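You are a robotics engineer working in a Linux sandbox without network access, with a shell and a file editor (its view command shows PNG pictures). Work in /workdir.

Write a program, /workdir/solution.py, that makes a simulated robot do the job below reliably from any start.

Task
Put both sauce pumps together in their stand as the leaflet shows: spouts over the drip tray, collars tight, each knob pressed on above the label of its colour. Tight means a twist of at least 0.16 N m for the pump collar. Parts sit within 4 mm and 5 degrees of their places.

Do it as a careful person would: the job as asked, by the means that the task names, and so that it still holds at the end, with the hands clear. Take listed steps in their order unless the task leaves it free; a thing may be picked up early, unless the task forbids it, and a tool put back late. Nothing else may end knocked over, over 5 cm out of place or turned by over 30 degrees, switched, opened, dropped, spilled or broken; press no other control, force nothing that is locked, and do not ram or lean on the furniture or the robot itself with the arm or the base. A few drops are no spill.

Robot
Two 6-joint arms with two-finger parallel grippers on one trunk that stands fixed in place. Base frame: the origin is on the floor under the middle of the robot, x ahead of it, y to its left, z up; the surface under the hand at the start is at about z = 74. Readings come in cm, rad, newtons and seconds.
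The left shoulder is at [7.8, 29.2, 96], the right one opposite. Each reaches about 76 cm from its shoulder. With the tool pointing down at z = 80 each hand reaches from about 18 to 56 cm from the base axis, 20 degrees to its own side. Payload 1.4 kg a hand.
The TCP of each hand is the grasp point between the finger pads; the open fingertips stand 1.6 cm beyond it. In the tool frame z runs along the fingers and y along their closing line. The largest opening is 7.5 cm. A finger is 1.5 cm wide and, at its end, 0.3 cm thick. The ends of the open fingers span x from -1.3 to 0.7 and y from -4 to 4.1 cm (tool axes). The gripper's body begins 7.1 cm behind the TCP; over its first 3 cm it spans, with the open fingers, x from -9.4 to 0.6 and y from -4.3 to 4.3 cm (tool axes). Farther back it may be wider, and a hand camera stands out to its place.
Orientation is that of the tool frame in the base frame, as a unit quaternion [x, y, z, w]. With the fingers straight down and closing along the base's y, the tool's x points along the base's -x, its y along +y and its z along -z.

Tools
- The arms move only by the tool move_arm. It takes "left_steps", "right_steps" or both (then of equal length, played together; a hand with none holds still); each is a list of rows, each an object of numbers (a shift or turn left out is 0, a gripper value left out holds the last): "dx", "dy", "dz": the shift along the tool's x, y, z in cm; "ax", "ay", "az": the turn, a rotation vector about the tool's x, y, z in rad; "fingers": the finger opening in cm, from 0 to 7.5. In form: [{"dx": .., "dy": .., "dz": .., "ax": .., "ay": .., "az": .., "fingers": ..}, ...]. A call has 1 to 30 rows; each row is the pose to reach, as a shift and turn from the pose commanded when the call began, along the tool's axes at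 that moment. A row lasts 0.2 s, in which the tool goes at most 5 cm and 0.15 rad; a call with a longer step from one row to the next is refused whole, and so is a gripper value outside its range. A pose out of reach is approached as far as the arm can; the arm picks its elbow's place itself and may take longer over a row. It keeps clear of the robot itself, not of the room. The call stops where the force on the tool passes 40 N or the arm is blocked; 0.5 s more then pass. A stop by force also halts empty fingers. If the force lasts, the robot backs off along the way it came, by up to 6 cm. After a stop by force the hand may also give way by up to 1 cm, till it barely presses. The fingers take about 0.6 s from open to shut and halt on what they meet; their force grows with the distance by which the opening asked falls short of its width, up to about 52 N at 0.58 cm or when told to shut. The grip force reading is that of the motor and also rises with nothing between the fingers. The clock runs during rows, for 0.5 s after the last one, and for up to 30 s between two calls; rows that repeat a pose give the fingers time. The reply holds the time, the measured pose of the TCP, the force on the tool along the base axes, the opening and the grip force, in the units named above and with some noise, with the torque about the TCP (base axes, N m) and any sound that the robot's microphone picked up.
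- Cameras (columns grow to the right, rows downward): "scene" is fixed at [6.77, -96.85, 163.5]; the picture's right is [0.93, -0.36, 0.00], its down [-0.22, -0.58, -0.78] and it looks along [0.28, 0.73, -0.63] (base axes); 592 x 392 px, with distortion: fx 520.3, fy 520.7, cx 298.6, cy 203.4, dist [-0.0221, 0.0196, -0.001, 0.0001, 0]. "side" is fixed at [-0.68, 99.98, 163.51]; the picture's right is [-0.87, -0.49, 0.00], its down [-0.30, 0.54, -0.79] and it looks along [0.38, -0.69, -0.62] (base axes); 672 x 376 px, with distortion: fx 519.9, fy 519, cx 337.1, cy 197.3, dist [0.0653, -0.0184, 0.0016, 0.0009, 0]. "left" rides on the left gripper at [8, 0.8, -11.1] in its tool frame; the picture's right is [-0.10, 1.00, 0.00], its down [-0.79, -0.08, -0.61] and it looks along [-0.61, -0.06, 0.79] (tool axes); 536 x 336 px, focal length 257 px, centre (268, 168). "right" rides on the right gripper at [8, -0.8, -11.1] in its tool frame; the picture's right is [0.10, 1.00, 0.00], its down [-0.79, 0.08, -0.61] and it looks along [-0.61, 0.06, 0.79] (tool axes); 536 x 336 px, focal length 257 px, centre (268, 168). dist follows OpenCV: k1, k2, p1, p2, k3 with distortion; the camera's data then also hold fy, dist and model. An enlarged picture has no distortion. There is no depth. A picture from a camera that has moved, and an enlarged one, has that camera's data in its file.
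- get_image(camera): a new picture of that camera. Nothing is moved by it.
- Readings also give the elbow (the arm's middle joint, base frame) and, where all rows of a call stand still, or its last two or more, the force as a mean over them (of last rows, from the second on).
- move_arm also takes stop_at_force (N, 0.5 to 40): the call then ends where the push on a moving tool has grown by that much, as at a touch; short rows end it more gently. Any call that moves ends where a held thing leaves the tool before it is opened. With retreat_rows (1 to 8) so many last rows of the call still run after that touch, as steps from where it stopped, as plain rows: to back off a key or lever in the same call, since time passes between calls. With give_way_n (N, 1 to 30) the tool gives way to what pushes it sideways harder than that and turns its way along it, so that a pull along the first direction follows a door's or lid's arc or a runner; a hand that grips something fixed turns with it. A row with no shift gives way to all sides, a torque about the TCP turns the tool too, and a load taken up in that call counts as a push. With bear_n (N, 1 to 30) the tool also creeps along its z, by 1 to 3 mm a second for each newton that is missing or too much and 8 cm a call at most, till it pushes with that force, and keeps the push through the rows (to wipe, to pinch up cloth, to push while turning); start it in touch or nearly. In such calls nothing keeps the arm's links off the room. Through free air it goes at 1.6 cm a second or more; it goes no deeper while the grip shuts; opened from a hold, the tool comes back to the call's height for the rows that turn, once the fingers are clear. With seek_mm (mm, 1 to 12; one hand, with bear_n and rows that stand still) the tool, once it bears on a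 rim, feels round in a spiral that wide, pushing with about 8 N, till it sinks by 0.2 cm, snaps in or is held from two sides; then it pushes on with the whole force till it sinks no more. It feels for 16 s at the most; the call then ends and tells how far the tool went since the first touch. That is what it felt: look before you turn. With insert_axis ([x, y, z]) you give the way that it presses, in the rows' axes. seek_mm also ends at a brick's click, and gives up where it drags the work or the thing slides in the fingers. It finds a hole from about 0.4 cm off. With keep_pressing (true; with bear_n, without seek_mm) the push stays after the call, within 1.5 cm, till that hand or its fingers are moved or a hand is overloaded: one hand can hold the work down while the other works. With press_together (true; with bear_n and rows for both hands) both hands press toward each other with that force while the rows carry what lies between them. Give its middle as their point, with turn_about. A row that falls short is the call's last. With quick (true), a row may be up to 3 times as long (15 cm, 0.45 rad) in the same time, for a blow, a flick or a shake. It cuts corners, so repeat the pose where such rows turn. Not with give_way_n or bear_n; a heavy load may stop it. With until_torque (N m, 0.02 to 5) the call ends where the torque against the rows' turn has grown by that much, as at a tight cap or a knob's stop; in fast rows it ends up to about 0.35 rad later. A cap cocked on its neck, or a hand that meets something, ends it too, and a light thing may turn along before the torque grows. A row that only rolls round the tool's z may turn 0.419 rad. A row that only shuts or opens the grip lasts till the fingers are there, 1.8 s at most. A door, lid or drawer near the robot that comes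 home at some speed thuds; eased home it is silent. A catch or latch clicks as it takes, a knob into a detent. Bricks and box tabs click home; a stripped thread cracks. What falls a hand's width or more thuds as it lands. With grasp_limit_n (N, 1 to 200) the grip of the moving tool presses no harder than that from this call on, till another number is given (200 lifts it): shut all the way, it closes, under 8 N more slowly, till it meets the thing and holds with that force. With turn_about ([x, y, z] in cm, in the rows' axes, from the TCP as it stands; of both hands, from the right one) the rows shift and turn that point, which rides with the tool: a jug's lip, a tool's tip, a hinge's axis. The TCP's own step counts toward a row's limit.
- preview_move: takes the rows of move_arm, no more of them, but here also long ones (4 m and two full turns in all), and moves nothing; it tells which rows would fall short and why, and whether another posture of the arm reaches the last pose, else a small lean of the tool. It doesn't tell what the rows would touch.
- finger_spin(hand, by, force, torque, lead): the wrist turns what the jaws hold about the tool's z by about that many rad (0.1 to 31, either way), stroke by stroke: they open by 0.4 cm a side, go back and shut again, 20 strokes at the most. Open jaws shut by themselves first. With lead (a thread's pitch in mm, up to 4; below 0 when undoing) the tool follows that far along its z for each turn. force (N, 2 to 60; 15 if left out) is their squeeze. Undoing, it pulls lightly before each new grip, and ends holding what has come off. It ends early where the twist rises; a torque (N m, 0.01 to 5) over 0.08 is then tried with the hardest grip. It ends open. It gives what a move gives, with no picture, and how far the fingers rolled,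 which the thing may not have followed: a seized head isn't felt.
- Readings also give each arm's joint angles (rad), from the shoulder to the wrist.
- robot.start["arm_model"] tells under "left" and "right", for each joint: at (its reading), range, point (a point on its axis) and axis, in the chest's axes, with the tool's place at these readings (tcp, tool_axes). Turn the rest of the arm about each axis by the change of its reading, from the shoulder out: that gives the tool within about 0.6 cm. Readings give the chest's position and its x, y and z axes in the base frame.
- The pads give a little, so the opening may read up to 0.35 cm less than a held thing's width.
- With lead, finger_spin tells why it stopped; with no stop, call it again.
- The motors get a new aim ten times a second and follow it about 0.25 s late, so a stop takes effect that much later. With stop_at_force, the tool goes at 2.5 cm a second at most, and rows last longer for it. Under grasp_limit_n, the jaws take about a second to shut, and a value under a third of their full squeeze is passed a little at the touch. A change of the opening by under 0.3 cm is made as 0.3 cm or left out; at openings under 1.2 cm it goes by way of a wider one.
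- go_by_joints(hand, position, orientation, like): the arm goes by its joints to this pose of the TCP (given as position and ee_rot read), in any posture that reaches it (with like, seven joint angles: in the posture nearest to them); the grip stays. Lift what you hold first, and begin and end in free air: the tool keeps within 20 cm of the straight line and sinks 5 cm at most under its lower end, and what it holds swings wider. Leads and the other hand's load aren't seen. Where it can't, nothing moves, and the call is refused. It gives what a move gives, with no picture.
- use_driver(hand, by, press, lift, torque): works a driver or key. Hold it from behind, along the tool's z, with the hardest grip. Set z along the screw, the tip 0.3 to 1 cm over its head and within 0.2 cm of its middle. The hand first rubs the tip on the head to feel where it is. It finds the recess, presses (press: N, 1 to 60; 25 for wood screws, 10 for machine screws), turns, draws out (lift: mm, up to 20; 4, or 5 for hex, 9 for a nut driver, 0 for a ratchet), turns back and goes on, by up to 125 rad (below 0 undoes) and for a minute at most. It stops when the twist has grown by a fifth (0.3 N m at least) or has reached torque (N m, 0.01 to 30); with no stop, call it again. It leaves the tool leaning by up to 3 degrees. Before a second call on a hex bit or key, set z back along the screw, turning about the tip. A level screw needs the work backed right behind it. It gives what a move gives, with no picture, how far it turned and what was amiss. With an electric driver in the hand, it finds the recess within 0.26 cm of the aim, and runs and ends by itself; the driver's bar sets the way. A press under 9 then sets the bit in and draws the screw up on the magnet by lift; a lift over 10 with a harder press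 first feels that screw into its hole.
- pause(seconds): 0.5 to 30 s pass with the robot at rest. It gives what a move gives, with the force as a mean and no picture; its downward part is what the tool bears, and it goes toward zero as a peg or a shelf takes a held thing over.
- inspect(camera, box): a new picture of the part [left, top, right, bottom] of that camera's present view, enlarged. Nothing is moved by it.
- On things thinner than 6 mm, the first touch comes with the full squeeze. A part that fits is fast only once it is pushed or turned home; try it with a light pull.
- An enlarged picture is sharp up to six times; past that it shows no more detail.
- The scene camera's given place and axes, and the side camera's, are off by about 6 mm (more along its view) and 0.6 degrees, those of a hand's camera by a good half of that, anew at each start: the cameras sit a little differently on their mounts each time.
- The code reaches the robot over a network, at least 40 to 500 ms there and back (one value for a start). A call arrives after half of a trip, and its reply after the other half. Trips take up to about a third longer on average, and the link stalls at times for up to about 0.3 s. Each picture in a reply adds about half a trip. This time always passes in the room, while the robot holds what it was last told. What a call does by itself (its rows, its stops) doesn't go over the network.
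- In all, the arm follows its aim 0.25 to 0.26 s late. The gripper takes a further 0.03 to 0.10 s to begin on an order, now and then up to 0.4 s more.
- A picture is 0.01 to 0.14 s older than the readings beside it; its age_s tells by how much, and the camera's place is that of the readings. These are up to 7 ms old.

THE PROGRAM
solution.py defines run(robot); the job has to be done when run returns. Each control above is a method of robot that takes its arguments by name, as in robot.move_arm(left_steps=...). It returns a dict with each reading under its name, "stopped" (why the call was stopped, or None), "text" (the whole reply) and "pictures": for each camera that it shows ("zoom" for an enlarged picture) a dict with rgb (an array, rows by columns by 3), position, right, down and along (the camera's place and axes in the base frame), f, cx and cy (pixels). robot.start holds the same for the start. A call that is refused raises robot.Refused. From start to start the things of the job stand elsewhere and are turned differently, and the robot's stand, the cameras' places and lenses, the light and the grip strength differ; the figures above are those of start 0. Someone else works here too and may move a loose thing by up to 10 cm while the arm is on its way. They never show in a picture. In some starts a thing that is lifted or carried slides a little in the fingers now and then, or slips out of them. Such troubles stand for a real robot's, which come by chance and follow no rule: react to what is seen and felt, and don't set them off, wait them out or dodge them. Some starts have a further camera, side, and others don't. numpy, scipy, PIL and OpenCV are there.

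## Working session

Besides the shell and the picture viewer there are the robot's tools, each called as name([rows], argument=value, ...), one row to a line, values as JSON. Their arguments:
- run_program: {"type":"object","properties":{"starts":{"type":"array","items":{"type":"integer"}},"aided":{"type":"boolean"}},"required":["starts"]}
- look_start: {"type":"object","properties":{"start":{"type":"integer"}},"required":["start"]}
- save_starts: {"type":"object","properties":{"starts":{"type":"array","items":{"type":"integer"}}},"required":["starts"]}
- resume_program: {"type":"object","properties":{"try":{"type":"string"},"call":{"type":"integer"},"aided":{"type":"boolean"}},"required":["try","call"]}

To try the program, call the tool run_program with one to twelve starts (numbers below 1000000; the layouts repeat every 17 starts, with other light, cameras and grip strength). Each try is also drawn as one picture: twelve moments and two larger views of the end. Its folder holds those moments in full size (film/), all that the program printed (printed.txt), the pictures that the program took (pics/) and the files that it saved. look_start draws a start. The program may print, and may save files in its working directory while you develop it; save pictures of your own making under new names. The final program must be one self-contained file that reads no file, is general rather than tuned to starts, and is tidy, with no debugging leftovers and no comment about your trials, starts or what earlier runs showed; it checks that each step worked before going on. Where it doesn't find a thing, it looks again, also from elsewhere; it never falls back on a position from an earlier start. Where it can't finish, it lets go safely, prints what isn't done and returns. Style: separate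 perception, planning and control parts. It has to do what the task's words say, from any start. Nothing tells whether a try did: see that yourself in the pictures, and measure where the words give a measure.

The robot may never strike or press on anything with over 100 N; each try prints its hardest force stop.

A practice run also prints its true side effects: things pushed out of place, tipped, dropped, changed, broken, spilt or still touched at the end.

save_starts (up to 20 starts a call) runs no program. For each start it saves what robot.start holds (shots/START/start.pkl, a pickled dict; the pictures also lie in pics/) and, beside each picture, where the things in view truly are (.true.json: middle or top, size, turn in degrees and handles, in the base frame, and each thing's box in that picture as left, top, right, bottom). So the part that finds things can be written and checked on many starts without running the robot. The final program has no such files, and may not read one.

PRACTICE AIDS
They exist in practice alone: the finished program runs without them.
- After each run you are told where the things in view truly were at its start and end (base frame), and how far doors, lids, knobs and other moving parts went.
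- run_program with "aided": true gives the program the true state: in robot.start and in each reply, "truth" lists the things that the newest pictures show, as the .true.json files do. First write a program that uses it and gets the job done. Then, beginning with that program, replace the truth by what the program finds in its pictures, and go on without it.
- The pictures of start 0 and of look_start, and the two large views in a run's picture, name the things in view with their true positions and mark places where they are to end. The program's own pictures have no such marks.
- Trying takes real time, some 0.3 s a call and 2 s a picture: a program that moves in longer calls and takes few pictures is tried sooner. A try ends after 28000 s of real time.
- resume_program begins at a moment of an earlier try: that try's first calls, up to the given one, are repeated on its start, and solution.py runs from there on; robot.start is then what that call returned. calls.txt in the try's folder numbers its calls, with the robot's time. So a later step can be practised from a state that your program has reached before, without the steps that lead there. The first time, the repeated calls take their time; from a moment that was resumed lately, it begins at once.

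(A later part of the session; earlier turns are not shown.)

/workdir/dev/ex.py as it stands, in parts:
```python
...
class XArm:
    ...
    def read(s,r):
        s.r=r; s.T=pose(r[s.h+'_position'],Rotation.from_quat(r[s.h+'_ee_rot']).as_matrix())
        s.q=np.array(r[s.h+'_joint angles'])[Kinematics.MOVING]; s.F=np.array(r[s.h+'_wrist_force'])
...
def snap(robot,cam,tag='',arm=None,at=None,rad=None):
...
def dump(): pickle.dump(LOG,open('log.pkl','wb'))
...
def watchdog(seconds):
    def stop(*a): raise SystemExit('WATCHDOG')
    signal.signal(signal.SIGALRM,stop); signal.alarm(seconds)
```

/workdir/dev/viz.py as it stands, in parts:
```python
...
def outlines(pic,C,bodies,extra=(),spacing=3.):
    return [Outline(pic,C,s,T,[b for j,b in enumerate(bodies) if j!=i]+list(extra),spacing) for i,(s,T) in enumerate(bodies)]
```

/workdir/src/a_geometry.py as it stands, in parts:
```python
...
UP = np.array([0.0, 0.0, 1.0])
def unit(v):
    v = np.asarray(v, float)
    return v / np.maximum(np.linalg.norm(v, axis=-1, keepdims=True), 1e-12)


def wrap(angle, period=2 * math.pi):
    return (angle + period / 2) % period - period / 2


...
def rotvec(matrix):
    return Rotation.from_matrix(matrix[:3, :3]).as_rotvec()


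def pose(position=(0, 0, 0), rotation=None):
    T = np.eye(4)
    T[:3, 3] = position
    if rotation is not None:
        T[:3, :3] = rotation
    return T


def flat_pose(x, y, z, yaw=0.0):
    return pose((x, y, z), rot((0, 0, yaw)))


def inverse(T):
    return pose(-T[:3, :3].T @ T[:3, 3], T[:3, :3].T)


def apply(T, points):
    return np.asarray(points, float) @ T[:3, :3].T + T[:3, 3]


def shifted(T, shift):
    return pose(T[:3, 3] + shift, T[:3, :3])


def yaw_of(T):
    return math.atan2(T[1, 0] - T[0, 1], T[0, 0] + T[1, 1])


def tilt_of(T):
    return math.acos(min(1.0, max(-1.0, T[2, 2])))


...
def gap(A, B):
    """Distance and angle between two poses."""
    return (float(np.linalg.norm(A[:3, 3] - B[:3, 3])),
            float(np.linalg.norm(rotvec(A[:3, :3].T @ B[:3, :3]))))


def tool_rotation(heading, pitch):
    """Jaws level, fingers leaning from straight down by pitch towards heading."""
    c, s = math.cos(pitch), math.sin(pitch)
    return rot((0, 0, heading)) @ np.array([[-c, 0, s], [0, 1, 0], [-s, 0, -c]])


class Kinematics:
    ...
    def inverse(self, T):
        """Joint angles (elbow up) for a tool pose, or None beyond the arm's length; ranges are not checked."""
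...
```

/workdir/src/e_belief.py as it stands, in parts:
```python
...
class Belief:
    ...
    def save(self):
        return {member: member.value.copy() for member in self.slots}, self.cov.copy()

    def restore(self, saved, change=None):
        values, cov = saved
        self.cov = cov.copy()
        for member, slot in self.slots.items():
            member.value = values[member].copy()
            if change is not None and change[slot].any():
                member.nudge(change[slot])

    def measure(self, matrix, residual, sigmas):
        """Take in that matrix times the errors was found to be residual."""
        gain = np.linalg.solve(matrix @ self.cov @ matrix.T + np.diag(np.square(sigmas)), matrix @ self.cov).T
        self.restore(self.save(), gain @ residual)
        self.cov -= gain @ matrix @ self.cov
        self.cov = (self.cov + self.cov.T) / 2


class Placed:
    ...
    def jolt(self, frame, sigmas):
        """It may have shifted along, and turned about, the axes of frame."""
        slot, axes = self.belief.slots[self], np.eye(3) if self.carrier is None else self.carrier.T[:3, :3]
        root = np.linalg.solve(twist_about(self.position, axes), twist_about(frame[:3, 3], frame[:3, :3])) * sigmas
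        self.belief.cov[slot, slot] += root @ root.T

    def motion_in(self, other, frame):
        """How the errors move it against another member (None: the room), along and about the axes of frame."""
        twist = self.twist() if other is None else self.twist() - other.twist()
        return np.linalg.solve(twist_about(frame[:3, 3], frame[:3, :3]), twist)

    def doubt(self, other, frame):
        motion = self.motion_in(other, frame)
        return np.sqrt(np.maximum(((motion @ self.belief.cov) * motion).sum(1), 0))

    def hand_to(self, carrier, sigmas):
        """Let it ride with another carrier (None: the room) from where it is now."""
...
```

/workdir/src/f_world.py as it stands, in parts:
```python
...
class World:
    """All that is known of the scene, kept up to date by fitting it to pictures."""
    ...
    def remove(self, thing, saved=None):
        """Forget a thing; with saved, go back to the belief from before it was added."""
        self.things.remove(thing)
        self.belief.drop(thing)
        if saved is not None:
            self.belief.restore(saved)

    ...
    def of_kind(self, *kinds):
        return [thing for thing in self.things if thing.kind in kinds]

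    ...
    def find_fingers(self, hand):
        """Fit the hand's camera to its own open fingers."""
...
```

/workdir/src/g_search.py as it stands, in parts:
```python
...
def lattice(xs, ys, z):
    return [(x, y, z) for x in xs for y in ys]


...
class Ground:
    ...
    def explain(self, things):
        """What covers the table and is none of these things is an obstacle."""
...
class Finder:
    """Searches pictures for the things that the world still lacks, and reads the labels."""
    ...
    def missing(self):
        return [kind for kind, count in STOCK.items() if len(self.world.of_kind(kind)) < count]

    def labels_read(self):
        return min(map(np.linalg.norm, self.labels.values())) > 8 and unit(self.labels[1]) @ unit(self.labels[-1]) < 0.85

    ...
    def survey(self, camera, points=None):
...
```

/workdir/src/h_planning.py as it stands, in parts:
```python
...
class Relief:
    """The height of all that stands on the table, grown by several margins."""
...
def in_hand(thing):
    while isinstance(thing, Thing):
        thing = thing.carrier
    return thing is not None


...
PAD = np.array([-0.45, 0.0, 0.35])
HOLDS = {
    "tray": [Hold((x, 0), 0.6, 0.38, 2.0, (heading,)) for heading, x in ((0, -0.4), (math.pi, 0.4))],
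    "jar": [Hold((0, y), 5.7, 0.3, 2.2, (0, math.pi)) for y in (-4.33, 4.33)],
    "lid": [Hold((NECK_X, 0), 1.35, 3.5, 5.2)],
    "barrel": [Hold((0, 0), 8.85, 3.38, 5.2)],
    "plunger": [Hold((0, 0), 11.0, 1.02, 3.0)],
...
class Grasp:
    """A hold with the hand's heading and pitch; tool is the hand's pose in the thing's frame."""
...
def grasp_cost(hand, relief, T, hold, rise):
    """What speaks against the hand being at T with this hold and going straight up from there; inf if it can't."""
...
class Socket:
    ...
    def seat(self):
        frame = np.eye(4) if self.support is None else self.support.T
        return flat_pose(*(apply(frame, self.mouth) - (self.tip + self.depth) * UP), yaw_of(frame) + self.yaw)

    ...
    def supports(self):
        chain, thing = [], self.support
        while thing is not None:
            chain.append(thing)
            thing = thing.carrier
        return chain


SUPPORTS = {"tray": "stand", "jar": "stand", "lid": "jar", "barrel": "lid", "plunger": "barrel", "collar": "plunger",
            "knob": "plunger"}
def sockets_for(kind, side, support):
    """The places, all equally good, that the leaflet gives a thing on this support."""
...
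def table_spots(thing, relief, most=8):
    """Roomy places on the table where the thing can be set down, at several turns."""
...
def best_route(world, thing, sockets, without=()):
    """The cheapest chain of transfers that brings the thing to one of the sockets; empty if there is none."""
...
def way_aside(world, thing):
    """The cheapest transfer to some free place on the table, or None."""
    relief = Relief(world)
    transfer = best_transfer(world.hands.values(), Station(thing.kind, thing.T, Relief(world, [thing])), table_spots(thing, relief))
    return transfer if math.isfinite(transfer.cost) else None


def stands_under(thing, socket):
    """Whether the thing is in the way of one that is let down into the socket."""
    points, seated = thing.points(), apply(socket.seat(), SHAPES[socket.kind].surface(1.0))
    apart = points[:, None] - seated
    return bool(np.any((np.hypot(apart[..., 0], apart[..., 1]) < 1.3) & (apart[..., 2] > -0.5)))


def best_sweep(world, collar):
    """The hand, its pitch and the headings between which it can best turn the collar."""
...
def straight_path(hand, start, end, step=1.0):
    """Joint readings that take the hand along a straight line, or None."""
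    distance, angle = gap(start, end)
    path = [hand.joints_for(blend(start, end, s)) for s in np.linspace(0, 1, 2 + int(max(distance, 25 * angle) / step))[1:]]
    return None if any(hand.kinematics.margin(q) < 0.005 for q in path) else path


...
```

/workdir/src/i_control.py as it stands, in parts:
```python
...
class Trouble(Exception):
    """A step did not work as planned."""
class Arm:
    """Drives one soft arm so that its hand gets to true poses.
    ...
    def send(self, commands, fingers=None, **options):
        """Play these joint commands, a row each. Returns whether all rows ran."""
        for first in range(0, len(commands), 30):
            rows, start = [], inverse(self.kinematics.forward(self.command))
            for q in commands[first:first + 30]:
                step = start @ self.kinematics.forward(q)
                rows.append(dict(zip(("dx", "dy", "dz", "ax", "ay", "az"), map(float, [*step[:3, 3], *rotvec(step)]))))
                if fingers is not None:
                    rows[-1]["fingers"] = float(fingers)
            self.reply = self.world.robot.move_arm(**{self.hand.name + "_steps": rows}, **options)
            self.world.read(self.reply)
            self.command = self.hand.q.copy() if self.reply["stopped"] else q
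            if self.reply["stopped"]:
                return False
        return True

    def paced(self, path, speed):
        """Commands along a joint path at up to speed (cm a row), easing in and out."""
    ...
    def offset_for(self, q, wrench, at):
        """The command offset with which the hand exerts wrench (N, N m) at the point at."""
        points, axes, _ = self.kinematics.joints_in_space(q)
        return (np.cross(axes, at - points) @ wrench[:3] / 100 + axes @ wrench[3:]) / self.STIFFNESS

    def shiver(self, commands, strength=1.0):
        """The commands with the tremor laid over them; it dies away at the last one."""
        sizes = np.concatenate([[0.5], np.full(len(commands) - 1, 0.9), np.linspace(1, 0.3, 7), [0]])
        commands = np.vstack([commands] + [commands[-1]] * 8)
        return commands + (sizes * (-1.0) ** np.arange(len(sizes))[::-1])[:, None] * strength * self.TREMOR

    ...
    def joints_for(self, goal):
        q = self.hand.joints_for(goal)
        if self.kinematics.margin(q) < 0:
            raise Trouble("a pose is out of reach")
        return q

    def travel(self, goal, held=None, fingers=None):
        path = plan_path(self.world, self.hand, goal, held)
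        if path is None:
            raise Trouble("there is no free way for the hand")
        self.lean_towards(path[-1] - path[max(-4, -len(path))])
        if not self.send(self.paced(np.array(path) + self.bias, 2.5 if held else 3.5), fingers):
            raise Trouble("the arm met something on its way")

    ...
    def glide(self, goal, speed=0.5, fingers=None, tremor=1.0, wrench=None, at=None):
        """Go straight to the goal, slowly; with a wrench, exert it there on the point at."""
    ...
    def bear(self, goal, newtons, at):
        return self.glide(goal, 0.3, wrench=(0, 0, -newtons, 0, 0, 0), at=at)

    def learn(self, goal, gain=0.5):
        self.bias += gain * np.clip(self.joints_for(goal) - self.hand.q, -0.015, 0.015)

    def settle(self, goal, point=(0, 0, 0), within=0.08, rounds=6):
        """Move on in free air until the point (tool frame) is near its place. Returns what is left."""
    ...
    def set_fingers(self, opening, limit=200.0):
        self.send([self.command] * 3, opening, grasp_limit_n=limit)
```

```bash
cd /workdir; cat > src/j_skills.py <<'E'
from i_control import *  # build:drop

# ---------------------------------------------------------------- skills: looking round


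class Lost(Trouble):
    """A thing is not where it was thought to be."""

    def __init__(self, thing):
        super().__init__(f"the {thing.kind} is not where it was")
        self.thing = thing


def around(frame, radius, low, high):
    return apply(frame, [(x, y, z) for x in (-radius, radius) for y in (-radius, radius) for z in (low, high)])


class Worker:
    """Both arms and all cameras."""

    VIEWS = ((30, 34, 101, 0, 10), (44, 20, 100, -25, 14), (54, 36, 98, 5, 25))
    MORE_VIEWS = ((36, 12, 100, -55, 10), (52, 22, 97, -50, 35), (32, 40, 98, -45, 30), (44, 40, 99, 20, 14), (24, 24, 98, -10, 8))

    def __init__(self, world):
        self.world, self.finder = world, Finder(world)
        self.arms = {hand: Arm(world, hand) for hand in world.hands.values()}
        self.fixed_cameras = [camera for camera in world.cameras.values() if camera.carrier is None]

    def log(self, *what):  # build:drop
        pass  # build:drop

    def park(self, hand):
        """Draw the hand back, with its camera on the stand."""
        position = hand.kinematics.base * [1, 1, 0] + [19.8, 3 * hand.side, 96]
        toward = next((stand.position for stand in self.world.of_kind("stand")), (55, 0, 0)) - position
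        goal = pose(position, tool_rotation(math.atan2(toward[1], toward[0]), 0.87))
        if gap(goal, hand.T)[0] > 4:
            self.arms[hand].travel(goal, fingers=OPEN)

    def park_all(self, but=None):
        for hand in sorted(self.arms, key=lambda hand: hand.T[1, 3] * hand.side):
            if hand is not but:
                self.park(hand)

    def survey_from_afar(self):
        for camera in self.fixed_cameras:
            for middle in (-26, 26):
                self.finder.survey(camera, np.array(lattice((26, 55, 84), middle + np.array([-28, 0, 28]), TABLE + 3)))

    def visit(self, hand, views, until):
        for x, y, z, heading, pitch in views:
            if until():
                break
            try:
                self.arms[hand].travel(pose((x, y * hand.side, z), tool_rotation(math.radians(heading * hand.side), math.radians(pitch))))
            except Trouble:
                continue
            self.finder.survey(self.world.cameras[hand.name])
        self.park(hand)

    def explore(self):
        """The first look round: it finds the things and the obstacles, and how the arms and cameras truly stand."""
        for hand in self.arms:
            self.world.find_fingers(hand)
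        self.park_all()
        self.survey_from_afar()
        for hand in self.arms:
            self.visit(hand, self.VIEWS, until=lambda: False)
            self.finder.survey(self.world.cameras[hand.name])
        self.world.ground.explain(self.world.things)
        self.search(lambda: not self.finder.missing() and self.finder.labels_read())

    def search(self, found):
        """Look from ever more places until found() holds."""
        if found():
            return
        self.park_all()
        self.survey_from_afar()
        for views in (self.VIEWS, self.MORE_VIEWS):
            for hand in self.arms:
                self.visit(hand, views, until=found)
        self.world.ground.explain(self.world.things)

    def watch(self, points, things, first=None):
        """Fit the belief to close pictures from all cameras. Returns how well each thing showed at best."""
        best = {}
        for camera in sorted(self.world.cameras.values(), key=lambda camera: camera.carrier is not first):
            for thing, support in self.world.look(camera, points, things).items():
                best[thing] = max(best.get(thing, 0), support)
        return best

    def locate(self, hand, thing, frame, sigmas, things):
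        """Find a thing, which may have moved by about sigmas in frame, in the hand's own camera."""
        world, camera = self.world, self.world.cameras[hand.name]
        box = camera.frame(thing.points())
        if box is None:
            return
        picture = world.picture(camera, box)
        for scale in (1, 6):
            saved = world.belief.save()
            thing.jolt(frame, scale * np.array(sigmas))
            if world.fit(camera, picture, things).get(thing, 1) > 0.45:
                return
            world.belief.restore(saved)
        raise Lost(thing)

    def shake(self, things):
        """A touch may have moved these parts within their play."""
        for thing in things:
            thing.jolt(thing.T, PLAY.get(thing.kind, np.zeros(6)))


PLAY = {"jar": [0.1, 0.1, 0.01, 0.003, 0.003, 0.012], "lid": [0.06, 0.06, 0.03, 0.004, 0.004, 0.01],
        "barrel": [0.02, 0.02, 0.03, 0.005, 0.005, 0], "plunger": [0.02, 0.02, 0.03, 0.008, 0.008, 0],
        "collar": [0.03, 0.03, 0.1, 0.01, 0.01, 0], "knob": [0.05, 0.05, 0.05, 0.01, 0.01, 0]}


# ---------------------------------------------------------------- skills: carrying and fitting


def heading_of(tool):
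    return math.atan2(-tool[0, 1], tool[1, 1])


class Carry:
    """One hand takes a thing, brings it to a socket, fits it there and lets go."""

    SLIP = [0.2, 0.01, 0.2, 0.005, 0.04, 0.005]
    SEATED = {"collar": 0.45, "knob": 0.35, "lid": 0.22}

    def __init__(self, worker, thing, transfer):
        self.worker, self.world, self.thing = worker, worker.world, thing
        self.hand, self.arm, self.grasp = transfer.hand, worker.arms[transfer.hand], transfer.pick
        self.aim(transfer.socket, transfer.place.heading)

    def aim(self, socket, heading):
        self.socket, self.heading = socket, yaw_of(socket.seat()) + heading

    def run(self):
        """Returns whether the thing ended in its seat."""
        self.worker.park_all(but=self.hand)
        self.take()
        self.bring()
        self.insert()
        if self.thing.kind == "knob" and self.socket.support is not None:
            self.press()
        return self.let_go()

    def rise(self, tool):
        """How far the hand has to go up from this pose for its fingers to be clear of the thing."""
        return max(0.0, self.thing.points()[:, 2].max() - apply(tool, (0, 0, 1.6))[2]) + 2.2

    def take(self):
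        thing, hand, arm, hold = self.thing, self.hand, self.arm, self.grasp.hold
        tool = lambda: thing.T @ self.grasp.tool
        planned, rise = thing.T, self.rise(tool()) * UP
        arm.travel(shifted(tool(), rise), fingers=hold.opening)
        nudge = [0.1, 0.1, 0, 0, 0, 0.015 * bool(thing.shape.period)]
        self.worker.locate(hand, thing, flat_pose(*thing.position), nudge, self.world.things)
        if gap(planned, thing.T)[0] > 1.2:
            raise Trouble(f"the {thing.kind} has moved")
        arm.settle(shifted(tool(), rise), within=0.15, rounds=3)
        arm.glide(tool())
        self.worker.locate(hand, thing, flat_pose(*thing.position), 0.3 * np.array(nudge), [thing])
        arm.settle(tool(), within=0.1, rounds=4)
        arm.set_fingers(0)
        self.worker.log("closed", hand.opening, TR)  # build:drop
        if not self.holds():
            raise Trouble(f"the fingers missed the {thing.kind}")
        self.attach()
        arm.glide(shifted(hand.T, 4 * UP), 1.0, tremor=0)
        self.check_grip()

    def holds(self):
        return -0.4 < self.hand.opening - self.grasp.hold.width < 0.25 and self.hand.opening > 0.1

    def attach(self):
        """The pads have centred and squared the thing."""
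        thing, hand, hold = self.thing, self.hand, self.grasp.hold
        thing.hand_to(hand, np.zeros(6))
        pads, into = hand.T @ pose(PAD), thing.value
        thing.jolt(pads, [0.06, 0.3, 0.06, 0.05, 0.012, 0.05])
        rows = thing.motion_in(hand, pads)
        matrix, residual = [rows[1]], [-apply(into, self.grasp.contact[:3, 3])[1]]
        for axis in (2, 0) if hold.headings else (2,):
            matrix.append(np.cross(into[:3, axis], [0, 1, 0]) @ rows[3:])
            residual.append(-into[1, axis])
        self.world.belief.measure(np.array(matrix), np.array(residual), [0.04, 0.012, 0.015][:len(matrix)])

    def check_grip(self):
        """See where the thing sits in the fingers now."""
        if not self.holds():
            raise Lost(self.thing)
        self.worker.locate(self.hand, self.thing, self.hand.T @ pose(PAD), self.SLIP, [self.thing])
        self.worker.log("in hand", (self.thing.value @ self.grasp.tool)[:3, 3], np.degrees(rotvec(self.thing.value @ self.grasp.tool)))  # build:drop

    def tool(self, height, offset=np.eye(4)):
        """The hand's pose that has the thing this high over its seat."""
        goal, out = self.socket.seat() @ offset @ pose(height * UP), inverse(self.thing.value)
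        if self.thing.shape.period == 0:
            goal = goal @ flat_pose(0, 0, 0, self.heading - heading_of(goal @ out))
        return goal @ out

    def off_seat(self):
        return inverse(self.socket.seat()) @ self.thing.T

    def height(self):
        return self.off_seat()[2, 3]

    def scene(self):
        """The points worth a close look: the thing and the socket's mouth."""
        socket, shape = self.socket, self.thing.shape
        mouth = socket.tip + socket.depth
        return np.vstack([self.thing.points(), around(socket.seat(), 0.6 * shape.radius if shape.period else 3, mouth - 3, mouth)])

    def line_up(self, height, offset=np.eye(4)):
        """Look from all sides, then steer the thing's tip to this height over the seat."""
        self.check_grip()
        if self.socket.support is not None:
            self.worker.watch(self.scene(), [self.thing] + self.socket.supports(), self.hand)
            self.arm.settle(self.tool(height, offset), apply(self.thing.value, self.socket.tip * UP), 0.07)
            self.worker.log("lined up", TR, self.off_seat()[:3, 3], 10 * self.thing.doubt(self.socket.support, self.thing.T)[:3])  # build:drop

    def bring(self):
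        socket, arm = self.socket, self.arm
        mouth = socket.tip + socket.depth
        arm.travel(self.tool(mouth + 2.5), self.thing)
        self.check_grip()
        self.world.look(self.world.cameras[self.hand.name], self.scene(), [self.thing] + socket.supports())
        arm.glide(self.tool(mouth + 0.8))
        arm.learn(self.tool(mouth + 0.8))
        self.line_up(mouth + 0.5)
        if socket.tip:
            arm.settle(self.tool(socket.depth + 0.5), apply(self.thing.value, socket.tip * UP), 0.07)

    def sink(self, offset):
        """Let the thing down step by step; returns whether it got to its seat."""
        arm, depth = self.arm, self.socket.depth
        while self.height() > 0.15:
            before = self.height()
            step = 0.8 if before > depth - 0.4 else min(2.0, before + 0.2)
            arm.glide(self.tool(before - step, offset), 0.4)
            self.worker.log("down", self.off_seat()[:3, 3], step)  # build:drop
            if before - self.height() < 0.6 * step and self.height() > 0.15:
                before = self.height()
                arm.bear(self.tool(before - 0.15, offset), 3, self.thing.position)
                self.worker.log("bear", self.off_seat()[:3, 3])  # build:drop
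                if before - self.height() < 0.25:
                    return self.height() < self.SEATED.get(self.thing.kind, 0.3)
        arm.bear(self.tool(self.height() - 0.1, offset), 3, self.thing.position)
        return True

    def insert(self):
        offset = np.eye(4)
        for miss in range(7):
            seated = self.sink(offset)
            self.worker.shake(self.socket.supports())
            if seated or self.socket.support is None:
                return
            height = self.height() + 0.6
            self.arm.glide(self.tool(height))
            size, angle = 0.06 * min(miss, 3), 2.4 * miss
            offset = flat_pose(size * math.cos(angle), size * math.sin(angle), 0, 0.07 * size * (-1) ** miss)
            self.line_up(height, offset)
        raise Trouble(f"the {self.thing.kind} does not go in")

    def press(self):
        """Push straight down, ever harder, until the thing snaps home."""
        for newtons in (17, 22, 28):
            if self.arm.push(self.thing.position, newtons):
                return
            self.line_up(self.height())
        raise Trouble(f"the {self.thing.kind} does not snap on")

    def let_go(self):
        thing, arm, socket = self.thing, self.arm, self.socket
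        arm.glide(self.hand.T)
        thing.hand_to(socket.support, np.zeros(6))
        arm.set_fingers(self.grasp.hold.opening)
        arm.glide(shifted(self.hand.T, self.rise(self.hand.T) * UP), 0.8)
        thing.jolt(thing.T, [0.12, 0.12, 0.25, 0.03, 0.03, 0.015 * bool(thing.shape.period)])
        if socket.support is None:
            self.rest()
        seen = self.worker.watch(self.scene(), [thing] + socket.supports(), self.hand)
        off = self.off_seat()
        self.worker.log("released", off[:3, 3], np.degrees(rotvec(off)), round(seen.get(thing, 0), 2))  # build:drop
        if seen.get(thing, 0) < 0.4:
            raise Lost(thing)
        if abs(off[2, 3]) > self.SEATED.get(thing.kind, 0.3) or tilt_of(off) > (0.045 if thing.shape.period else 0.1):
            return False
        self.rest()
        return np.hypot(*off[:2, 3]) < 0.6

    def rest(self):
        """The thing stands level in its seat."""
        off, frame = self.off_seat(), pose(self.thing.position, self.socket.seat()[:3, :3])
        rows = self.thing.motion_in(self.socket.support, frame)[2:5]
        sigmas = [0.02, 0.003, 0.003] if self.socket.support is None else [0.3 * self.SEATED.get(self.thing.kind, 0.2), 0.015, 0.015]
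        self.world.belief.measure(rows, np.array([-off[2, 3], off[1, 2], -off[0, 2]]), sigmas)


# ---------------------------------------------------------------- skills: screwing


class Screwing:
    """Turns a collar down, stroke by stroke, with a grip so light that the fingers slip once it is tight."""

    LEAD, DOWN, TIGHT, GRIP = 0.31, 1.9, 0.21, 10.0

    def __init__(self, worker, collar, lid, axis):
        self.worker, self.world, self.collar, self.lid, self.axis = worker, worker.world, collar, lid, axis
        self.hold = HOLDS["collar"][0]
        sweep = best_sweep(self.world, collar)
        if sweep is None:
            raise Trouble("no hand can turn the collar")
        self.hand, self.pitch, self.first, self.last = sweep
        self.arm = worker.arms[self.hand]
        self.stack = [collar, lid, lid.carrier, lid.carrier.carrier]
        self.worker.log("sweep", self.hand.name, np.degrees(sweep[1:]))  # build:drop

    def tool(self, heading, position=None):
        return flat_pose(*(self.collar.position if position is None else position)) @ Grasp(self.hold, heading, self.pitch).tool

    def on_axis(self, turned=0.0):
        """Where the collar belongs in the stand, at the height it has after turning by so much."""
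        return np.append(self.axis()[:2], self.collar.position[2] + self.LEAD * turned / (2 * math.pi))

    def height(self):
        return apply(inverse(self.lid.T), self.collar.position)[2]

    def look(self, everyone=True):
        self.worker.shake(self.stack)
        points = around(self.collar.T, 6, -2, 4)
        if everyone:
            self.worker.watch(points, self.stack, self.hand)
        else:
            self.world.look(self.world.cameras[self.hand.name], points, self.stack)

    def approach(self, heading):
        self.worker.park_all(but=self.hand)
        self.arm.travel(shifted(self.tool(heading), 5 * UP), fingers=self.hold.opening)
        self.look()
        self.arm.settle(shifted(self.tool(heading), 5 * UP), within=0.2, rounds=2)
        self.arm.glide(self.tool(heading))

    def leave(self):
        self.arm.glide(shifted(self.hand.T, 7 * UP), 0.8)
        self.look()

    def grip(self, heading, newtons):
        now = heading_of(self.hand.T)
        self.arm.follow([self.tool(h) for h in np.linspace(now, heading, 2 + int(abs(heading - now) / 0.1))[1:]])
        self.arm.settle(self.tool(heading), within=0.15, rounds=3)
        self.arm.set_fingers(0, newtons)
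        if abs(self.hand.opening - self.hold.width) > 0.4:
            raise Trouble("the fingers missed the collar")

    def release(self):
        self.arm.glide(self.hand.T)
        self.arm.set_fingers(self.hold.opening)

    def stroke(self, start, end, grip, push):
        """Returns the twist (N m) with which the collar resisted at the end."""
        self.grip(start, grip)
        headings = np.linspace(start, end, 2 + int(abs(end - start) / 0.08))
        drift = (self.collar.position - self.on_axis()) * np.linspace(1, -3, len(headings)).clip(0)[:, None]
        self.arm.sweep([self.tool(h, self.on_axis(h - start) + d) for h, d in zip(headings, drift)], push, self.collar.position)
        twist = self.arm.wrench(self.collar.position)[5] * np.sign(end - start)
        self.release()
        if twist < self.TIGHT:
            self.collar.nudge(np.array([0, 0, self.LEAD * (end - start) / (2 * math.pi), 0, 0, 0]))
        self.look(everyone=False)
        self.worker.log("stroke", TR, "twist %.2f height %.2f" % (twist, self.height()), self.collar.position - self.on_axis())  # build:drop
        return twist

    def tighten(self):
        self.collar.hand_to(self.lid, np.zeros(6))
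        self.approach(self.first)
        sweep, grip, turned, slips = self.first - self.last, self.GRIP, 0.0, 0
        while slips < 2:
            if turned > 60:
                raise Trouble("the collar does not get tight")
            twist = self.stroke(self.first, self.last, grip, 4 if self.height() > 2.1 else 2)
            turned += sweep
            slips = slips + 1 if twist > self.TIGHT else 0
            if slips == 2 or turned % 6 < sweep:
                self.look()
            if slips == 2 and self.height() > self.DOWN:
                slips = 0
                for _ in range(1 + int(5 / sweep)):
                    self.stroke(self.last, self.first, 2 * grip, 1)
                    turned += sweep
            elif slips == 0 and turned > 17 and self.height() < self.DOWN:
                grip = min(1.15 * grip, 2 * self.GRIP)
        self.straighten()

    def astray(self):
        """How far the pump is from the middle of its bay, and by how much it is turned."""
        return np.linalg.norm(self.collar.position - self.on_axis()), wrap(yaw_of(self.lid.T) - yaw_of(self.stack[-1].T))

    def straighten(self):
        """Bring the jar back to the middle of its play, by the collar."""
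        middle = (self.first + self.last) / 2
        for _ in range(4):
            self.look()
            shift, turn = self.astray()
            self.worker.log("astray", round(shift, 2), round(math.degrees(turn), 1))  # build:drop
            if shift < 0.13 and abs(turn) < 0.025:
                break
            self.grip(middle, self.GRIP)
            moved = flat_pose(*self.on_axis(), -turn) @ inverse(flat_pose(*self.collar.position))
            self.arm.bear(moved @ self.hand.T, 1, self.collar.position)
            self.release()
        self.leave()
E
cat > src/k_job.py <<'E'
from j_skills import *  # build:drop

# ---------------------------------------------------------------- the job


class Job:
    """The leaflet's steps, each tried until it is seen to have worked."""

    KINDS = ("jar", "lid", "barrel", "plunger", "collar", "knob")
    TRIES = 8

    def __init__(self, robot):
        self.world = World(robot)
        self.worker = Worker(self.world)
        self.finder = self.worker.finder
        self.fitted, self.carry = {}, None
        self.open_steps = ["the drip tray"] + [f"the {kind}s" for kind in self.KINDS]

    @property
    def stand(self):
        return self.world.of_kind("stand")[0]

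    def loose(self, *kinds):
        return [thing for thing in self.world.of_kind(*kinds or SUPPORTS) if thing not in self.fitted.values()]

    def do(self):
        self.worker.explore()
        if "stand" in self.finder.missing() or not self.finder.labels_read():
            raise Trouble("the stand and its labels were not found")
        self.checkpoint("explored")  # build:drop
        self.steps()

    def checkpoint(self, name):  # build:drop
        pass  # build:drop

    def steps(self):
        for kind in ("tray",) + self.KINDS:
            near = 1 if sum(thing.position[1] - self.stand.position[1] for thing in self.loose(kind)) > 0 else -1
            for side in (0,) if kind == "tray" else (-near, near):
                if (kind, side) not in self.fitted:
                    self.persist(self.fit, kind, side)
                    if kind == "collar":
                        self.checkpoint(f"placed{side}")  # build:drop
                        self.persist(self.tighten, side)
                    self.checkpoint(f"{kind}{side}")  # build:drop
            self.open_steps = [step for step in self.open_steps if kind not in step]
        for side in HANDS.values():
            self.persist(self.check, side)
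        self.worker.park_all()

    def persist(self, step, *arguments):
        """Repeat a step until it reports success, putting things right in between."""
        reason = "a step did not work"
        for _ in range(self.TRIES):
            try:
                if step(*arguments):
                    return
            except Trouble as trouble:
                reason = str(trouble)
                self.worker.log("TROUBLE", reason)  # build:drop
                self.recover(trouble)
        raise Trouble(reason)

    def recover(self, trouble):
        """Get the hands empty and clear."""
        carry, self.carry = self.carry, None
        if carry is not None and in_hand(carry.thing) and not isinstance(trouble, Lost):
            try:
                carry.put_aside()
            except Trouble as further:
                trouble = further
        if isinstance(trouble, Lost):
            self.world.remove(trouble.thing)
        for thing in self.world.things:
            if isinstance(thing.carrier, Hand):
                thing.hand_to(None, [0.3, 0.3, 0.3, 0.05, 0.05, 0.05])
        for arm in self.worker.arms.values():
            arm.withdraw()

    def choose(self, kind, side, seat):
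        """The loose thing for this side: a knob by its colour, else one that is there already, or lies that way."""
        complete = lambda: kind not in self.finder.missing()
        self.worker.search(complete)
        things = self.loose(kind)
        if kind == "knob":
            match = lambda thing, side: thing.colour @ unit(self.finder.labels[side])
            things = [thing for thing in things if match(thing, side) > match(thing, -side)]
        if not things:
            raise Trouble(f"a {kind} was not found")
        return max(things, key=lambda thing: side * thing.position[1] + 200 * (gap(thing.T, seat)[0] < 3))

    def move(self, thing, transfer):
        self.worker.log("MOVE", thing, transfer)  # build:drop
        self.carry = Carry(self.worker, thing, transfer)
        return self.carry.run()

    def set_aside(self, thing):
        transfer = way_aside(self.world, thing)
        if transfer is None:
            raise Trouble(f"the {thing.kind} is in the way and can't be moved")
        self.move(thing, transfer)

    def fit(self, kind, side):
        """Do what is next needed to get a thing of this kind into its place; returns whether it is there."""
        sockets = sockets_for(kind, side, self.fitted.get((SUPPORTS[kind], side), self.stand))
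        thing = self.choose(kind, side, sockets[0].seat())
        others = [other for other in self.loose() if other is not thing]
        for other in others:
            if stands_under(other, sockets[0]):
                self.set_aside(other)
                return False
        route = best_route(self.world, thing, sockets)
        if not route:
            self.make_way(thing, sockets, others)
        elif self.move(thing, route[0]) and len(route) == 1:
            self.fitted[kind, side] = thing
        return (kind, side) in self.fitted

    def make_way(self, thing, sockets, others):
        """No hand can do it as things stand: move a neighbour that hinders."""
        nearness = lambda other: min(gap(other.T, T)[0] for T in (thing.T, sockets[0].seat()))
        for other in sorted(others, key=nearness)[:4]:
            if nearness(other) < 22 and best_route(self.world, thing, sockets, without=[other]):
                return self.set_aside(other)
        raise Trouble(f"the {thing.kind} can't be reached")

    def screwing(self, side):
        axis = lambda: apply(self.stand.T, (NECK_X, side * BAY_Y, 0))
        return Screwing(self.worker, self.fitted["collar", side], self.fitted["lid", side], axis)

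    def tighten(self, side):
        self.screwing(side).tighten()
        return True

    def check(self, side):
        """Look at a finished pump, and straighten it if the last push has shifted it."""
        self.worker.park_all()
        parts = [self.fitted[kind, side] for kind in self.KINDS]
        self.worker.shake(parts)
        self.worker.watch(around(self.stand.T, 9, 3, 17), parts + [self.stand])
        screwing = self.screwing(side)
        shift, turn = screwing.astray()
        self.worker.log("CHECK", side, round(shift, 2), round(math.degrees(turn), 1), [(inverse(self.stand.T) @ p.T)[:3, 3] for p in parts])  # build:drop
        if shift > 0.25 or abs(turn) > 0.05:
            screwing.approach((screwing.first + screwing.last) / 2)
            screwing.straighten()
        return True

    def give_up(self, trouble):
        try:
            self.recover(trouble)
            self.worker.park_all()
        except Trouble as further:
            print(f"The hands could not be drawn back: {further}.")
        print(f"Stopped: {trouble}. Not done: {', '.join(self.open_steps) or 'the last check'}.")


def run(robot):
    job = Job(robot)
    try:
        job.do()
    except Trouble as trouble:
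        job.give_up(trouble)
    else:
        print("Both pumps are put together.")
E
python3 - <<'E'
s=open('/workdir/src/j_skills.py').read()
s=s.replace('''    def rest(self):
        """The thing stands level''','''    def put_aside(self):
        """Set the held thing down wherever this grip allows."""
        relief, best = Relief(self.world), (math.inf, None, None)
        for spot in table_spots(self.thing, relief):
            for heading in np.radians([0] if self.thing.shape.period else range(-60, 61, 20)):
                self.aim(spot.socket, heading)
                cost = grasp_cost(self.hand, relief, self.tool(0), self.grasp.hold, 6)
                best = min(best, (cost, spot.socket, heading), key=lambda option: option[0])
        if best[1] is None:
            raise Trouble(f"there is no place to set the {self.thing.kind} down")
        self.aim(*best[1:])
        self.bring()
        self.insert()
        self.let_go()

    def rest(self):
        """The thing stands level''')
s=s.replace("from i_control import *  # build:drop\n","from i_control import *  # build:drop\nTR = []  # build:drop\n")
open('/workdir/src/j_skills.py','w').write(s)
s=open('/workdir/src/i_control.py').read()
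s=s.replace('''            self.reply = self.world.robot.move_arm(**{self.hand.name + "_steps": rows}, **options)
''','''            try:
                self.reply = self.world.robot.move_arm(**{self.hand.name + "_steps": rows}, **options)
            except self.world.robot.Refused as refusal:
                raise Trouble(f"a move was refused ({refusal})") from refusal
''')
s=s.replace('''    def learn(self''','''    def follow(self, poses):
        """Go briskly through these poses."""
        self.send(self.paced(np.array([self.joints_for(T) for T in poses]) + self.bias, 3.0))

    def sweep(self, poses, newtons, at):
        """Go through these poses, a row each, while bearing down on the point at."""
        path = np.array([self.joints_for(T) for T in poses])
        lead = self.SLACK * np.tanh(np.gradient(path, axis=0) / 0.003)
        offsets = [self.offset_for(q, np.array([0, 0, -newtons, 0, 0, 0]), at) for q in path]
        self.lead = lead[-1]
        return self.send(self.shiver(path + self.bias + lead + offsets))

    def push(self, at, newtons):
        """Press down on the point at and ease off again; returns whether something was heard to snap."""
        rest = self.hand.q + self.bias
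        offset = self.offset_for(self.hand.q, np.array([0, 0, -newtons, 0, 0, 0]), at)
        share = np.concatenate([np.linspace(0.15, 1, 12), np.ones(4), np.linspace(1, 0, 9)])
        self.send(rest + share[:, None] * offset + 0.5 * (share > 0)[:, None] * np.outer((-1.0) ** np.arange(len(share)), self.TREMOR))
        return any(sound in str(self.reply.get("heard")) for sound in ("snap", "click"))

    def wrench(self, at):
        """The force and torque that the joints' springs exert on the point at."""
        springs = np.array([self.offset_for(self.hand.q, axis, at) for axis in np.eye(6)]).T
        usual, friction = np.diag(np.square([4, 4, 5, 0.15, 0.15, 1.0])), np.diag(np.square([2, 4, 3, 3, 2, 2]) / 1e6)
        stretch = self.command - self.bias - self.lead - self.hand.q
        return usual @ springs.T @ np.linalg.solve(springs @ usual @ springs.T + friction, stretch)

    def withdraw(self):
        """Stop pushing, open the fingers a little and lift them off whatever they are at."""
        hand = self.hand
        if hand.T[2, 3] < TABLE + 19:
            self.send(self.paced([hand.q + self.bias], 1.0))
            self.set_fingers(min(OPEN, hand.opening + 1.5))
            path = straight_path(hand, hand.T, shifted(hand.T, 5 * UP))
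            if path is not None:
                self.send(self.paced(np.array(path) + self.bias, 1.0))

    def learn(self''')
open('/workdir/src/i_control.py','w').write(s)
E
cat > dev/dbg.py <<'E'
"""dev hooks for the whole job"""
import os; os.environ.setdefault('OPENBLAS_NUM_THREADS','1')
import sys,time,pickle,signal,traceback; sys.path[:0]=['/workdir/src','/workdir/dev']
import j_skills,k_job
from k_job import *
from models import from_truth
from ex import watchdog
cv2.setNumThreads(1); np.set_printoptions(precision=2,suppress=True,linewidth=250)
N=[0]; R=[None]; T0=time.time(); TR=j_skills.TR
OUT=open('log.txt','a',buffering=1) if 'runs' in os.getcwd() else sys.stdout
def P(*a): print(f'[{R[0].n if R[0] else 0}]',*a,file=OUT)
def note(self,camera,a,good):
    N[0]+=1; im=a.picture.rgb[...,::-1].copy()
    for t,o in a.outlines.items():
        for p in o.pixels: cv2.circle(im,tuple(np.rint(p*16).astype(int)),11,(0,255,0) if good else (0,0,255),-1,cv2.LINE_AA,4)
    cv2.imwrite(f'v{R[0].n:04d}_{N[0]%10}{camera.name}.jpg',im)
    P(f'     v {camera.name} x{a.picture.f/camera.f:.1f} s{a.score:.2f} u{a.surprise:.1f}','' if good else 'REJ',' '.join(f"{getattr(t,'kind','fing')[:4]}{s*100:.0f}" for t,s in a.support.items()))
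World.note=note
def _log(s,*a):
    if a[0]=='MOVE':
        _,t,tr=a; S=tr.socket.seat()
        a=('MOVE',t.kind,t.position.round(),round(np.degrees(yaw_of(t.T))),'tilt',round(np.degrees(tilt_of(t.T))),'cost %.1f'%tr.cost,tr.hand.name,'p',round(np.degrees(tr.pick.pitch)),'h',round(np.degrees(wrap(yaw_of(t.T)+tr.pick.heading))),round(np.degrees(wrap(yaw_of(S)+tr.place.heading))),'to',S[:3,3].round(),round(np.degrees(yaw_of(S))),'t%.0f'%(time.time()-T0))
    P(*a) if str(a[0]).isupper() else P('  ',*a)
    if a[0]=='TROUBLE': print(R[0].n,*a)
Worker.log=_log
def _trace(s,k,sh,tu,miss):
    if k==0: TR.clear()
    TR.append(round(10*float(miss),1))
Arm.trace=_trace
Finder.verdict=lambda s,kind,thing,score,rough,fine:P('   FOUND' if fine>.6 else '   no   ',kind,thing.position.round(1),'tilt %.0f %.2f %.2f %.2f'%(np.degrees(tilt_of(thing.T)),score,rough,fine))
class Counted:
    def __init__(s,robot,n=0): s._r=robot; s.n=n; s.start=robot.start; s.Refused=robot.Refused; s.truth=robot.start.get('truth'); R[0]=s
    def __getattr__(s,name):
        f=getattr(s._r,name)
        def g(**k):
            r=f(**k); s.n+=1; s.truth=r.get('truth') or s.truth
            if r.get('heard'): P('HEARD',r['heard'])
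            if r.get('stopped'): P('STOP',r['stopped'][:150])
            return r
        return g
def draw_ground(w,name='ground.png'):
    Rf=Relief(w); h=np.clip((Rf.layers[0]-74)*9,0,255).astype(np.uint8); im=cv2.applyColorMap(h,cv2.COLORMAP_JET); im[(h==0)&~Rf.table]=0
    cv2.imwrite(name,im[::-1,::-1])
def checkpoint(job,name):
    w=job.world; r=w.robot; w.robot=None; c=job.carry; job.carry=None
    if name=='explored': draw_ground(w)
    for a in job.worker.arms.values(): a.reply={k:v for k,v in a.reply.items() if k not in('pictures','truth')}
    for t in w.things: t.shape=None
    pickle.dump((job,r.n),open(f'state_{r.n:04d}_{name}.pkl','wb')); w.robot=r; job.carry=c
    for t in w.things: t.shape=SHAPES[t.kind]
    P('SAVED',name)
    if name in STOP: raise SystemExit
STOP=set()
Job.checkpoint=checkpoint
def load(robot,path):
    job,n=pickle.load(open(path,'rb')); job.world.robot=Counted(robot,n) if robot else None
    for t in job.world.things: t.shape=SHAPES[t.kind]
    return job
def main(robot,state=None,limit=2400,no_side=False,then=None):
    watchdog(limit)
    if state: job=load(robot,state)
    else:
        if no_side: robot.start['pictures'].pop('side',None)
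        job=Job(Counted(robot))
    try:
        (then(job) if then else job.steps() if state else job.do()); print('DONE',R[0].n,round(time.time()-T0),round(time.process_time()))
    except Trouble as e:
        P(traceback.format_exc()); job.give_up(e)
    except SystemExit as e: print('EXIT',e,R[0].n)
E
cat > solution.py <<'E'
import sys; sys.path.insert(0,'/workdir/dev')
from dbg import *
def run(robot):
    main(robot,no_side=int(os.getcwd().split('start')[-1])%2==1)
E
python3 -c "
import sys; sys.path.insert(0,'dev')
import dbg"
```

```text
(no output)
```

run_program(starts=[34,35,37,39])

```text
start 34: the program ran to its end; ended at 3442 s after 1501 calls; force stops 0; side effects: none; picture: runs/027_start34/film.png
truly, at the start (base frame, cm): sauce jar middle [51.1, 17.2, 78.0], turned -96.0 degrees; pump lid middle [58.8, 34.0, 76.8], turned -5.0 degrees; pump barrel middle [38.3, 44.0, 79.0], turned -165.0 degrees; pump plunger middle [40.5, 31.2, 81.1], turned -90.0 degrees; sauce jar middle [50.1, -18.0, 78.0], turned -85.0 degrees; pump lid middle [69.8, -31.9, 76.8], turned 120.0 degrees; pump barrel middle [33.7, 26.4, 79.0], turned -94.0 degrees; pump plunger middle [40.5, 20.2, 81.1], turned -90.0 degrees; drip tray middle [35.2, 4.0, 74.9], turned -96.0 degrees; pump collar middle [39.3, -21.9, 75.4], turned 99.0 degrees; red pump knob middle [40.6, -28.7, 75.5], turned -77.0 degrees; pump collar middle [34.8, -14.4, 75.4], turned 107.0 degrees; yellow pump knob middle [32.8, -31.2, 75.5], turned -146.0 degrees; herb dip pot middle [49.5, 47.5, 75.1], turned -80.0 degrees; pizza box lid flap middle [46.5, 58.9, 74.1], turned to 0.0 degrees (shut 90.0, open 0.0); pizza box right lid wing middle [35.9, 69.7, 74.1], turned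 to 0.0 degrees (shut 90.0, open 0.0)
truly, at the end (base frame, cm): sauce jar middle [56.5, 6.8, 78.4], turned -88.0 degrees; pump lid middle [54.5, 6.6, 84.5], turned -85.0 degrees; pump barrel middle [57.6, 7.0, 80.6], turned 167.0 degrees; pump plunger middle [57.6, 6.9, 82.9], turned -106.0 degrees; sauce jar middle [56.5, -3.8, 78.4], turned -88.0 degrees; pump lid middle [54.5, -4.0, 84.5], turned -85.0 degrees; pump barrel middle [57.5, -3.8, 80.6], turned -150.0 degrees; pump plunger middle [57.6, -3.7, 82.9], turned -87.0 degrees; drip tray middle [47.4, 1.3, 75.3], turned -90.0 degrees; pump collar middle [57.6, -3.8, 84.8], turned 153.0 degrees; red pump knob middle [57.6, 6.9, 89.9], turned -68.0 degrees; pump collar middle [57.6, 6.9, 84.8], turned 153.0 degrees; yellow pump knob middle [57.6, -3.7, 89.9], turned -58.0 degrees; herb dip pot middle [49.5, 47.5, 75.1], turned -80.0 degrees; pizza box lid flap middle [46.5, 58.9, 74.1], turned to 0.0 degrees (shut 90.0, open 0.0); chilli dip pot middle [60.5, 47.5, 75.1], turned -105.0 degrees
truly, parts that move: pizza box lid flap turns from 90 (shut) to 0 (open) degrees: 0 at the start, 0 to 0 on the way, 0 at the end; pizza box right lid wing turns from 90 (shut) to 0 (open) degrees: 0 at the start, 0 to 0 on the way, 0 at the end
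443 TROUBLE the plunger does not go in
572 TROUBLE the plunger does not go in
819 TROUBLE the plunger does not go in
DONE 1501 1440 82

start 35: the program ran to its end; ended at 1832 s after 854 calls; force stops 0; side effects: none; picture: runs/027_start35/film.png
truly, at the start (base frame, cm): sauce jar middle [56.3, 25.2, 78.0], turned -85.0 degrees; pump lid middle [62.9, 39.1, 76.8], turned -109.0 degrees; pump barrel middle [47.3, 39.7, 79.0], turned 33.0 degrees; pump plunger middle [40.5, 36.2, 81.1], turned -90.0 degrees; sauce jar middle [60.5, -11.0, 78.0], turned 83.0 degrees; pump lid middle [56.7, -29.0, 76.8], turned 41.0 degrees; pump barrel middle [46.7, 2.1, 79.4], turned -30.0 degrees; pump plunger middle [40.5, 25.2, 81.1], turned -90.0 degrees; drip tray middle [37.7, 2.4, 74.9], turned -89.0 degrees; pump collar middle [30.5, 13.0, 75.4], turned 169.0 degrees; red pump knob middle [48.8, -16.0, 75.5], turned 156.0 degrees; pump collar middle [35.7, -21.5, 75.4], turned -90.0 degrees; yellow pump knob middle [42.3, -11.4, 75.5], turned -21.0 degrees; herb dip pot middle [49.5, 52.5, 75.1], turned -80.0 degrees
truly, at the end (base frame, cm): sauce jar middle [56.5, 11.8, 78.4], turned -88.0 degrees; pump lid middle [54.5, 11.6, 84.5], turned -85.0 degrees; pump barrel middle [57.6, 11.9, 80.6], turned 69.0 degrees; pump plunger middle [57.5, 12.0, 82.9], turned -121.0 degrees; sauce jar middle [56.5, 1.2, 78.4], turned 88.0 degrees; pump lid middle [54.6, 1.2, 84.5], turned -90.0 degrees; pump barrel middle [57.7, 1.2, 80.6], turned -42.0 degrees; pump plunger middle [57.7, 1.1, 82.9], turned -94.0 degrees; drip tray middle [47.6, 6.4, 75.3], turned -90.0 degrees; pump collar middle [57.6, 11.9, 84.8], turned -123.0 degrees; red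 pump knob middle [57.5, 12.0, 89.9], turned -170.0 degrees; pump collar middle [57.6, 1.1, 84.8], turned -53.0 degrees; yellow pump knob middle [57.7, 1.1, 89.9], turned -2.0 degrees; herb dip pot middle [49.5, 52.5, 75.1], turned -80.0 degrees; pizza box lid flap middle [46.5, 63.9, 74.1], turned to 0.0 degrees (shut 90.0, open 0.0); chilli dip pot middle [60.5, 52.5, 75.1], turned -105.0 degrees
truly, parts that move: pizza box lid flap turns from 90 (shut) to 0 (open) degrees: 0 at the start, 0 to 0 on the way, 0 at the end
DONE 854 752 60

start 37: the program ran to its end; ended at 1932 s after 928 calls; force stops 0; side effects: none; picture: runs/027_start37/film.png
truly, at the start (base frame, cm): sauce jar middle [52.1, 19.7, 78.0], turned 19.0 degrees; pump lid middle [63.0, 34.9, 76.8], turned -79.0 degrees; pump barrel middle [26.5, 27.2, 79.0], turned 37.0 degrees; pump plunger middle [35.5, 31.2, 81.1], turned -90.0 degrees; sauce jar middle [57.4, -17.5, 78.0], turned -67.0 degrees; pump lid middle [51.8, -32.5, 76.8], turned -110.0 degrees; pump barrel middle [53.2, -0.9, 79.4], turned 124.0 degrees; pump plunger middle [35.5, 20.2, 81.1], turned -90.0 degrees; drip tray middle [35.6, -13.3, 74.9], turned 103.0 degrees; pump collar middle [44.9, -19.6, 75.4], turned -168.0 degrees; red pump knob middle [38.8, -28.4, 75.5], turned 175.0 degrees; pump collar middle [25.1, -16.3, 75.4], turned 123.0 degrees; yellow pump knob middle [29.0, -34.7, 75.5], turned -84.0 degrees; herb dip pot middle [44.5, 47.5, 75.1], turned -80.0 degrees
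truly, at the end (base frame, cm): sauce jar middle [51.5, 6.8, 78.4], turned 92.0 degrees; pump lid middle [49.5, 6.7, 84.5], turned -85.0 degrees; pump barrel middle [52.6, 7.0, 80.6], turned -49.0 degrees; pump plunger middle [52.7, 7.0, 82.9], turned -113.0 degrees; sauce jar middle [51.5, -3.8, 78.4], turned -88.0 degrees; pump lid middle [49.6, -4.0, 84.5], turned -85.0 degrees; pump barrel middle [52.6, -3.6, 80.6], turned 124.0 degrees; pump plunger middle [52.6, -3.6, 82.9], turned -104.0 degrees; drip tray middle [42.6, 1.7, 75.3], turned 90.0 degrees; pump collar middle [52.6, -3.7, 84.8], turned -140.0 degrees; red pump knob middle [52.7, 7.0, 89.9], turned -108.0 degrees; pump collar middle [52.6, 6.9, 84.8], turned 169.0 degrees; yellow pump knob middle [52.6, -3.6, 89.9], turned 21.0 degrees; herb dip pot middle [44.5, 47.5, 75.1], turned -80.0 degrees; pizza box lid flap middle [41.5, 58.9, 74.1], turned to 0.0 degrees (shut 90.0, open 0.0); chilli dip pot middle [55.5, 47.5, 75.1], turned -105.0 degrees
truly, parts that move: pizza box lid flap turns from 90 (shut) to 0 (open) degrees: 0 at the start, 0 to 0 on the way, 0 at the end
DONE 928 818 60

start 39: the program ran to its end; ended at 1770 s after 619 calls; force stops 1, the hardest at 40 N; side effects: none; picture: runs/027_start39/film.png
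truly, at the start (base frame, cm): sauce jar middle [62.3, 16.5, 78.0], turned 85.0 degrees; pump lid middle [54.0, 33.1, 76.8], turned -32.0 degrees; pump barrel middle [32.1, 27.3, 79.0], turned 165.0 degrees; pump plunger middle [40.5, 31.2, 81.1], turned -90.0 degrees; sauce jar middle [54.1, -19.2, 78.0], turned -94.0 degrees; pump lid middle [62.1, -32.3, 76.8], turned -91.0 degrees; pump barrel middle [34.0, 33.0, 79.0], turned 175.0 degrees; pump plunger middle [40.5, 20.2, 81.1], turned -90.0 degrees; drip tray middle [40.7, -11.5, 74.9], turned -75.0 degrees; pump collar middle [44.5, -30.6, 75.4], turned 33.0 degrees; red pump knob middle [31.9, -31.1, 75.5], turned -86.0 degrees; pump collar middle [31.3, -16.5, 75.4], turned -6.0 degrees; yellow pump knob middle [33.1, 7.6, 75.5], turned 88.0 degrees; herb dip pot middle [49.5, 47.5, 75.1], turned -80.0 degrees; chilli dip pot middle [60.5, 47.5, 75.1], turned -105.0 degrees; pizza box lid flap middle [46.5, 58.9, 74.1], turned to 0.0 degrees (shut 90.0, open 0.0)
truly, at the end (base frame, cm): sauce jar middle [55.5, 6.7, 80.9], turned 91.0 degrees; pump lid middle [54.0, 33.1, 76.8], turned -32.0 degrees; pump barrel middle [32.1, 27.3, 79.0], turned 165.0 degrees; pump plunger middle [40.5, 31.2, 81.1], turned -90.0 degrees; sauce jar middle [69.3, 12.2, 79.4], turned -101.0 degrees; pump lid middle [62.1, -32.3, 76.8], turned -91.0 degrees; pump barrel middle [34.0, 33.0, 79.0], turned 175.0 degrees; pump plunger middle [40.5, 20.2, 81.1], turned -90.0 degrees; drip tray middle [47.4, 1.6, 75.3], turned -90.0 degrees; pump collar middle [44.5, -30.6, 75.4], turned 33.0 degrees; red pump knob middle [31.9, -31.1, 75.5], turned -86.0 degrees; pump collar middle [31.3, -16.5, 75.4], turned -6.0 degrees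; yellow pump knob middle [33.1, 7.6, 75.5], turned 88.0 degrees; herb dip pot middle [49.5, 47.5, 75.1], turned -80.0 degrees; pizza box lid flap middle [46.5, 58.9, 74.1], turned to 0.0 degrees (shut 90.0, open 0.0); chilli dip pot middle [60.5, 47.5, 75.1], turned -105.0 degrees
truly, parts that move: pizza box lid flap turns from 90 (shut) to 0 (open) degrees: 0 at the start, 0 to 0 on the way, 0 at the end
150 TROUBLE the jar is not where it was
353 TROUBLE a pose is out of reach
420 TROUBLE a jar was not found
460 TROUBLE a jar was not found
499 TROUBLE a jar was not found
539 TROUBLE a jar was not found
579 TROUBLE a jar was not found
618 TROUBLE a jar was not found
Stopped: a jar was not found. Not done: the jars, the lids, the barrels, the plungers, the collars, the knobs.
```

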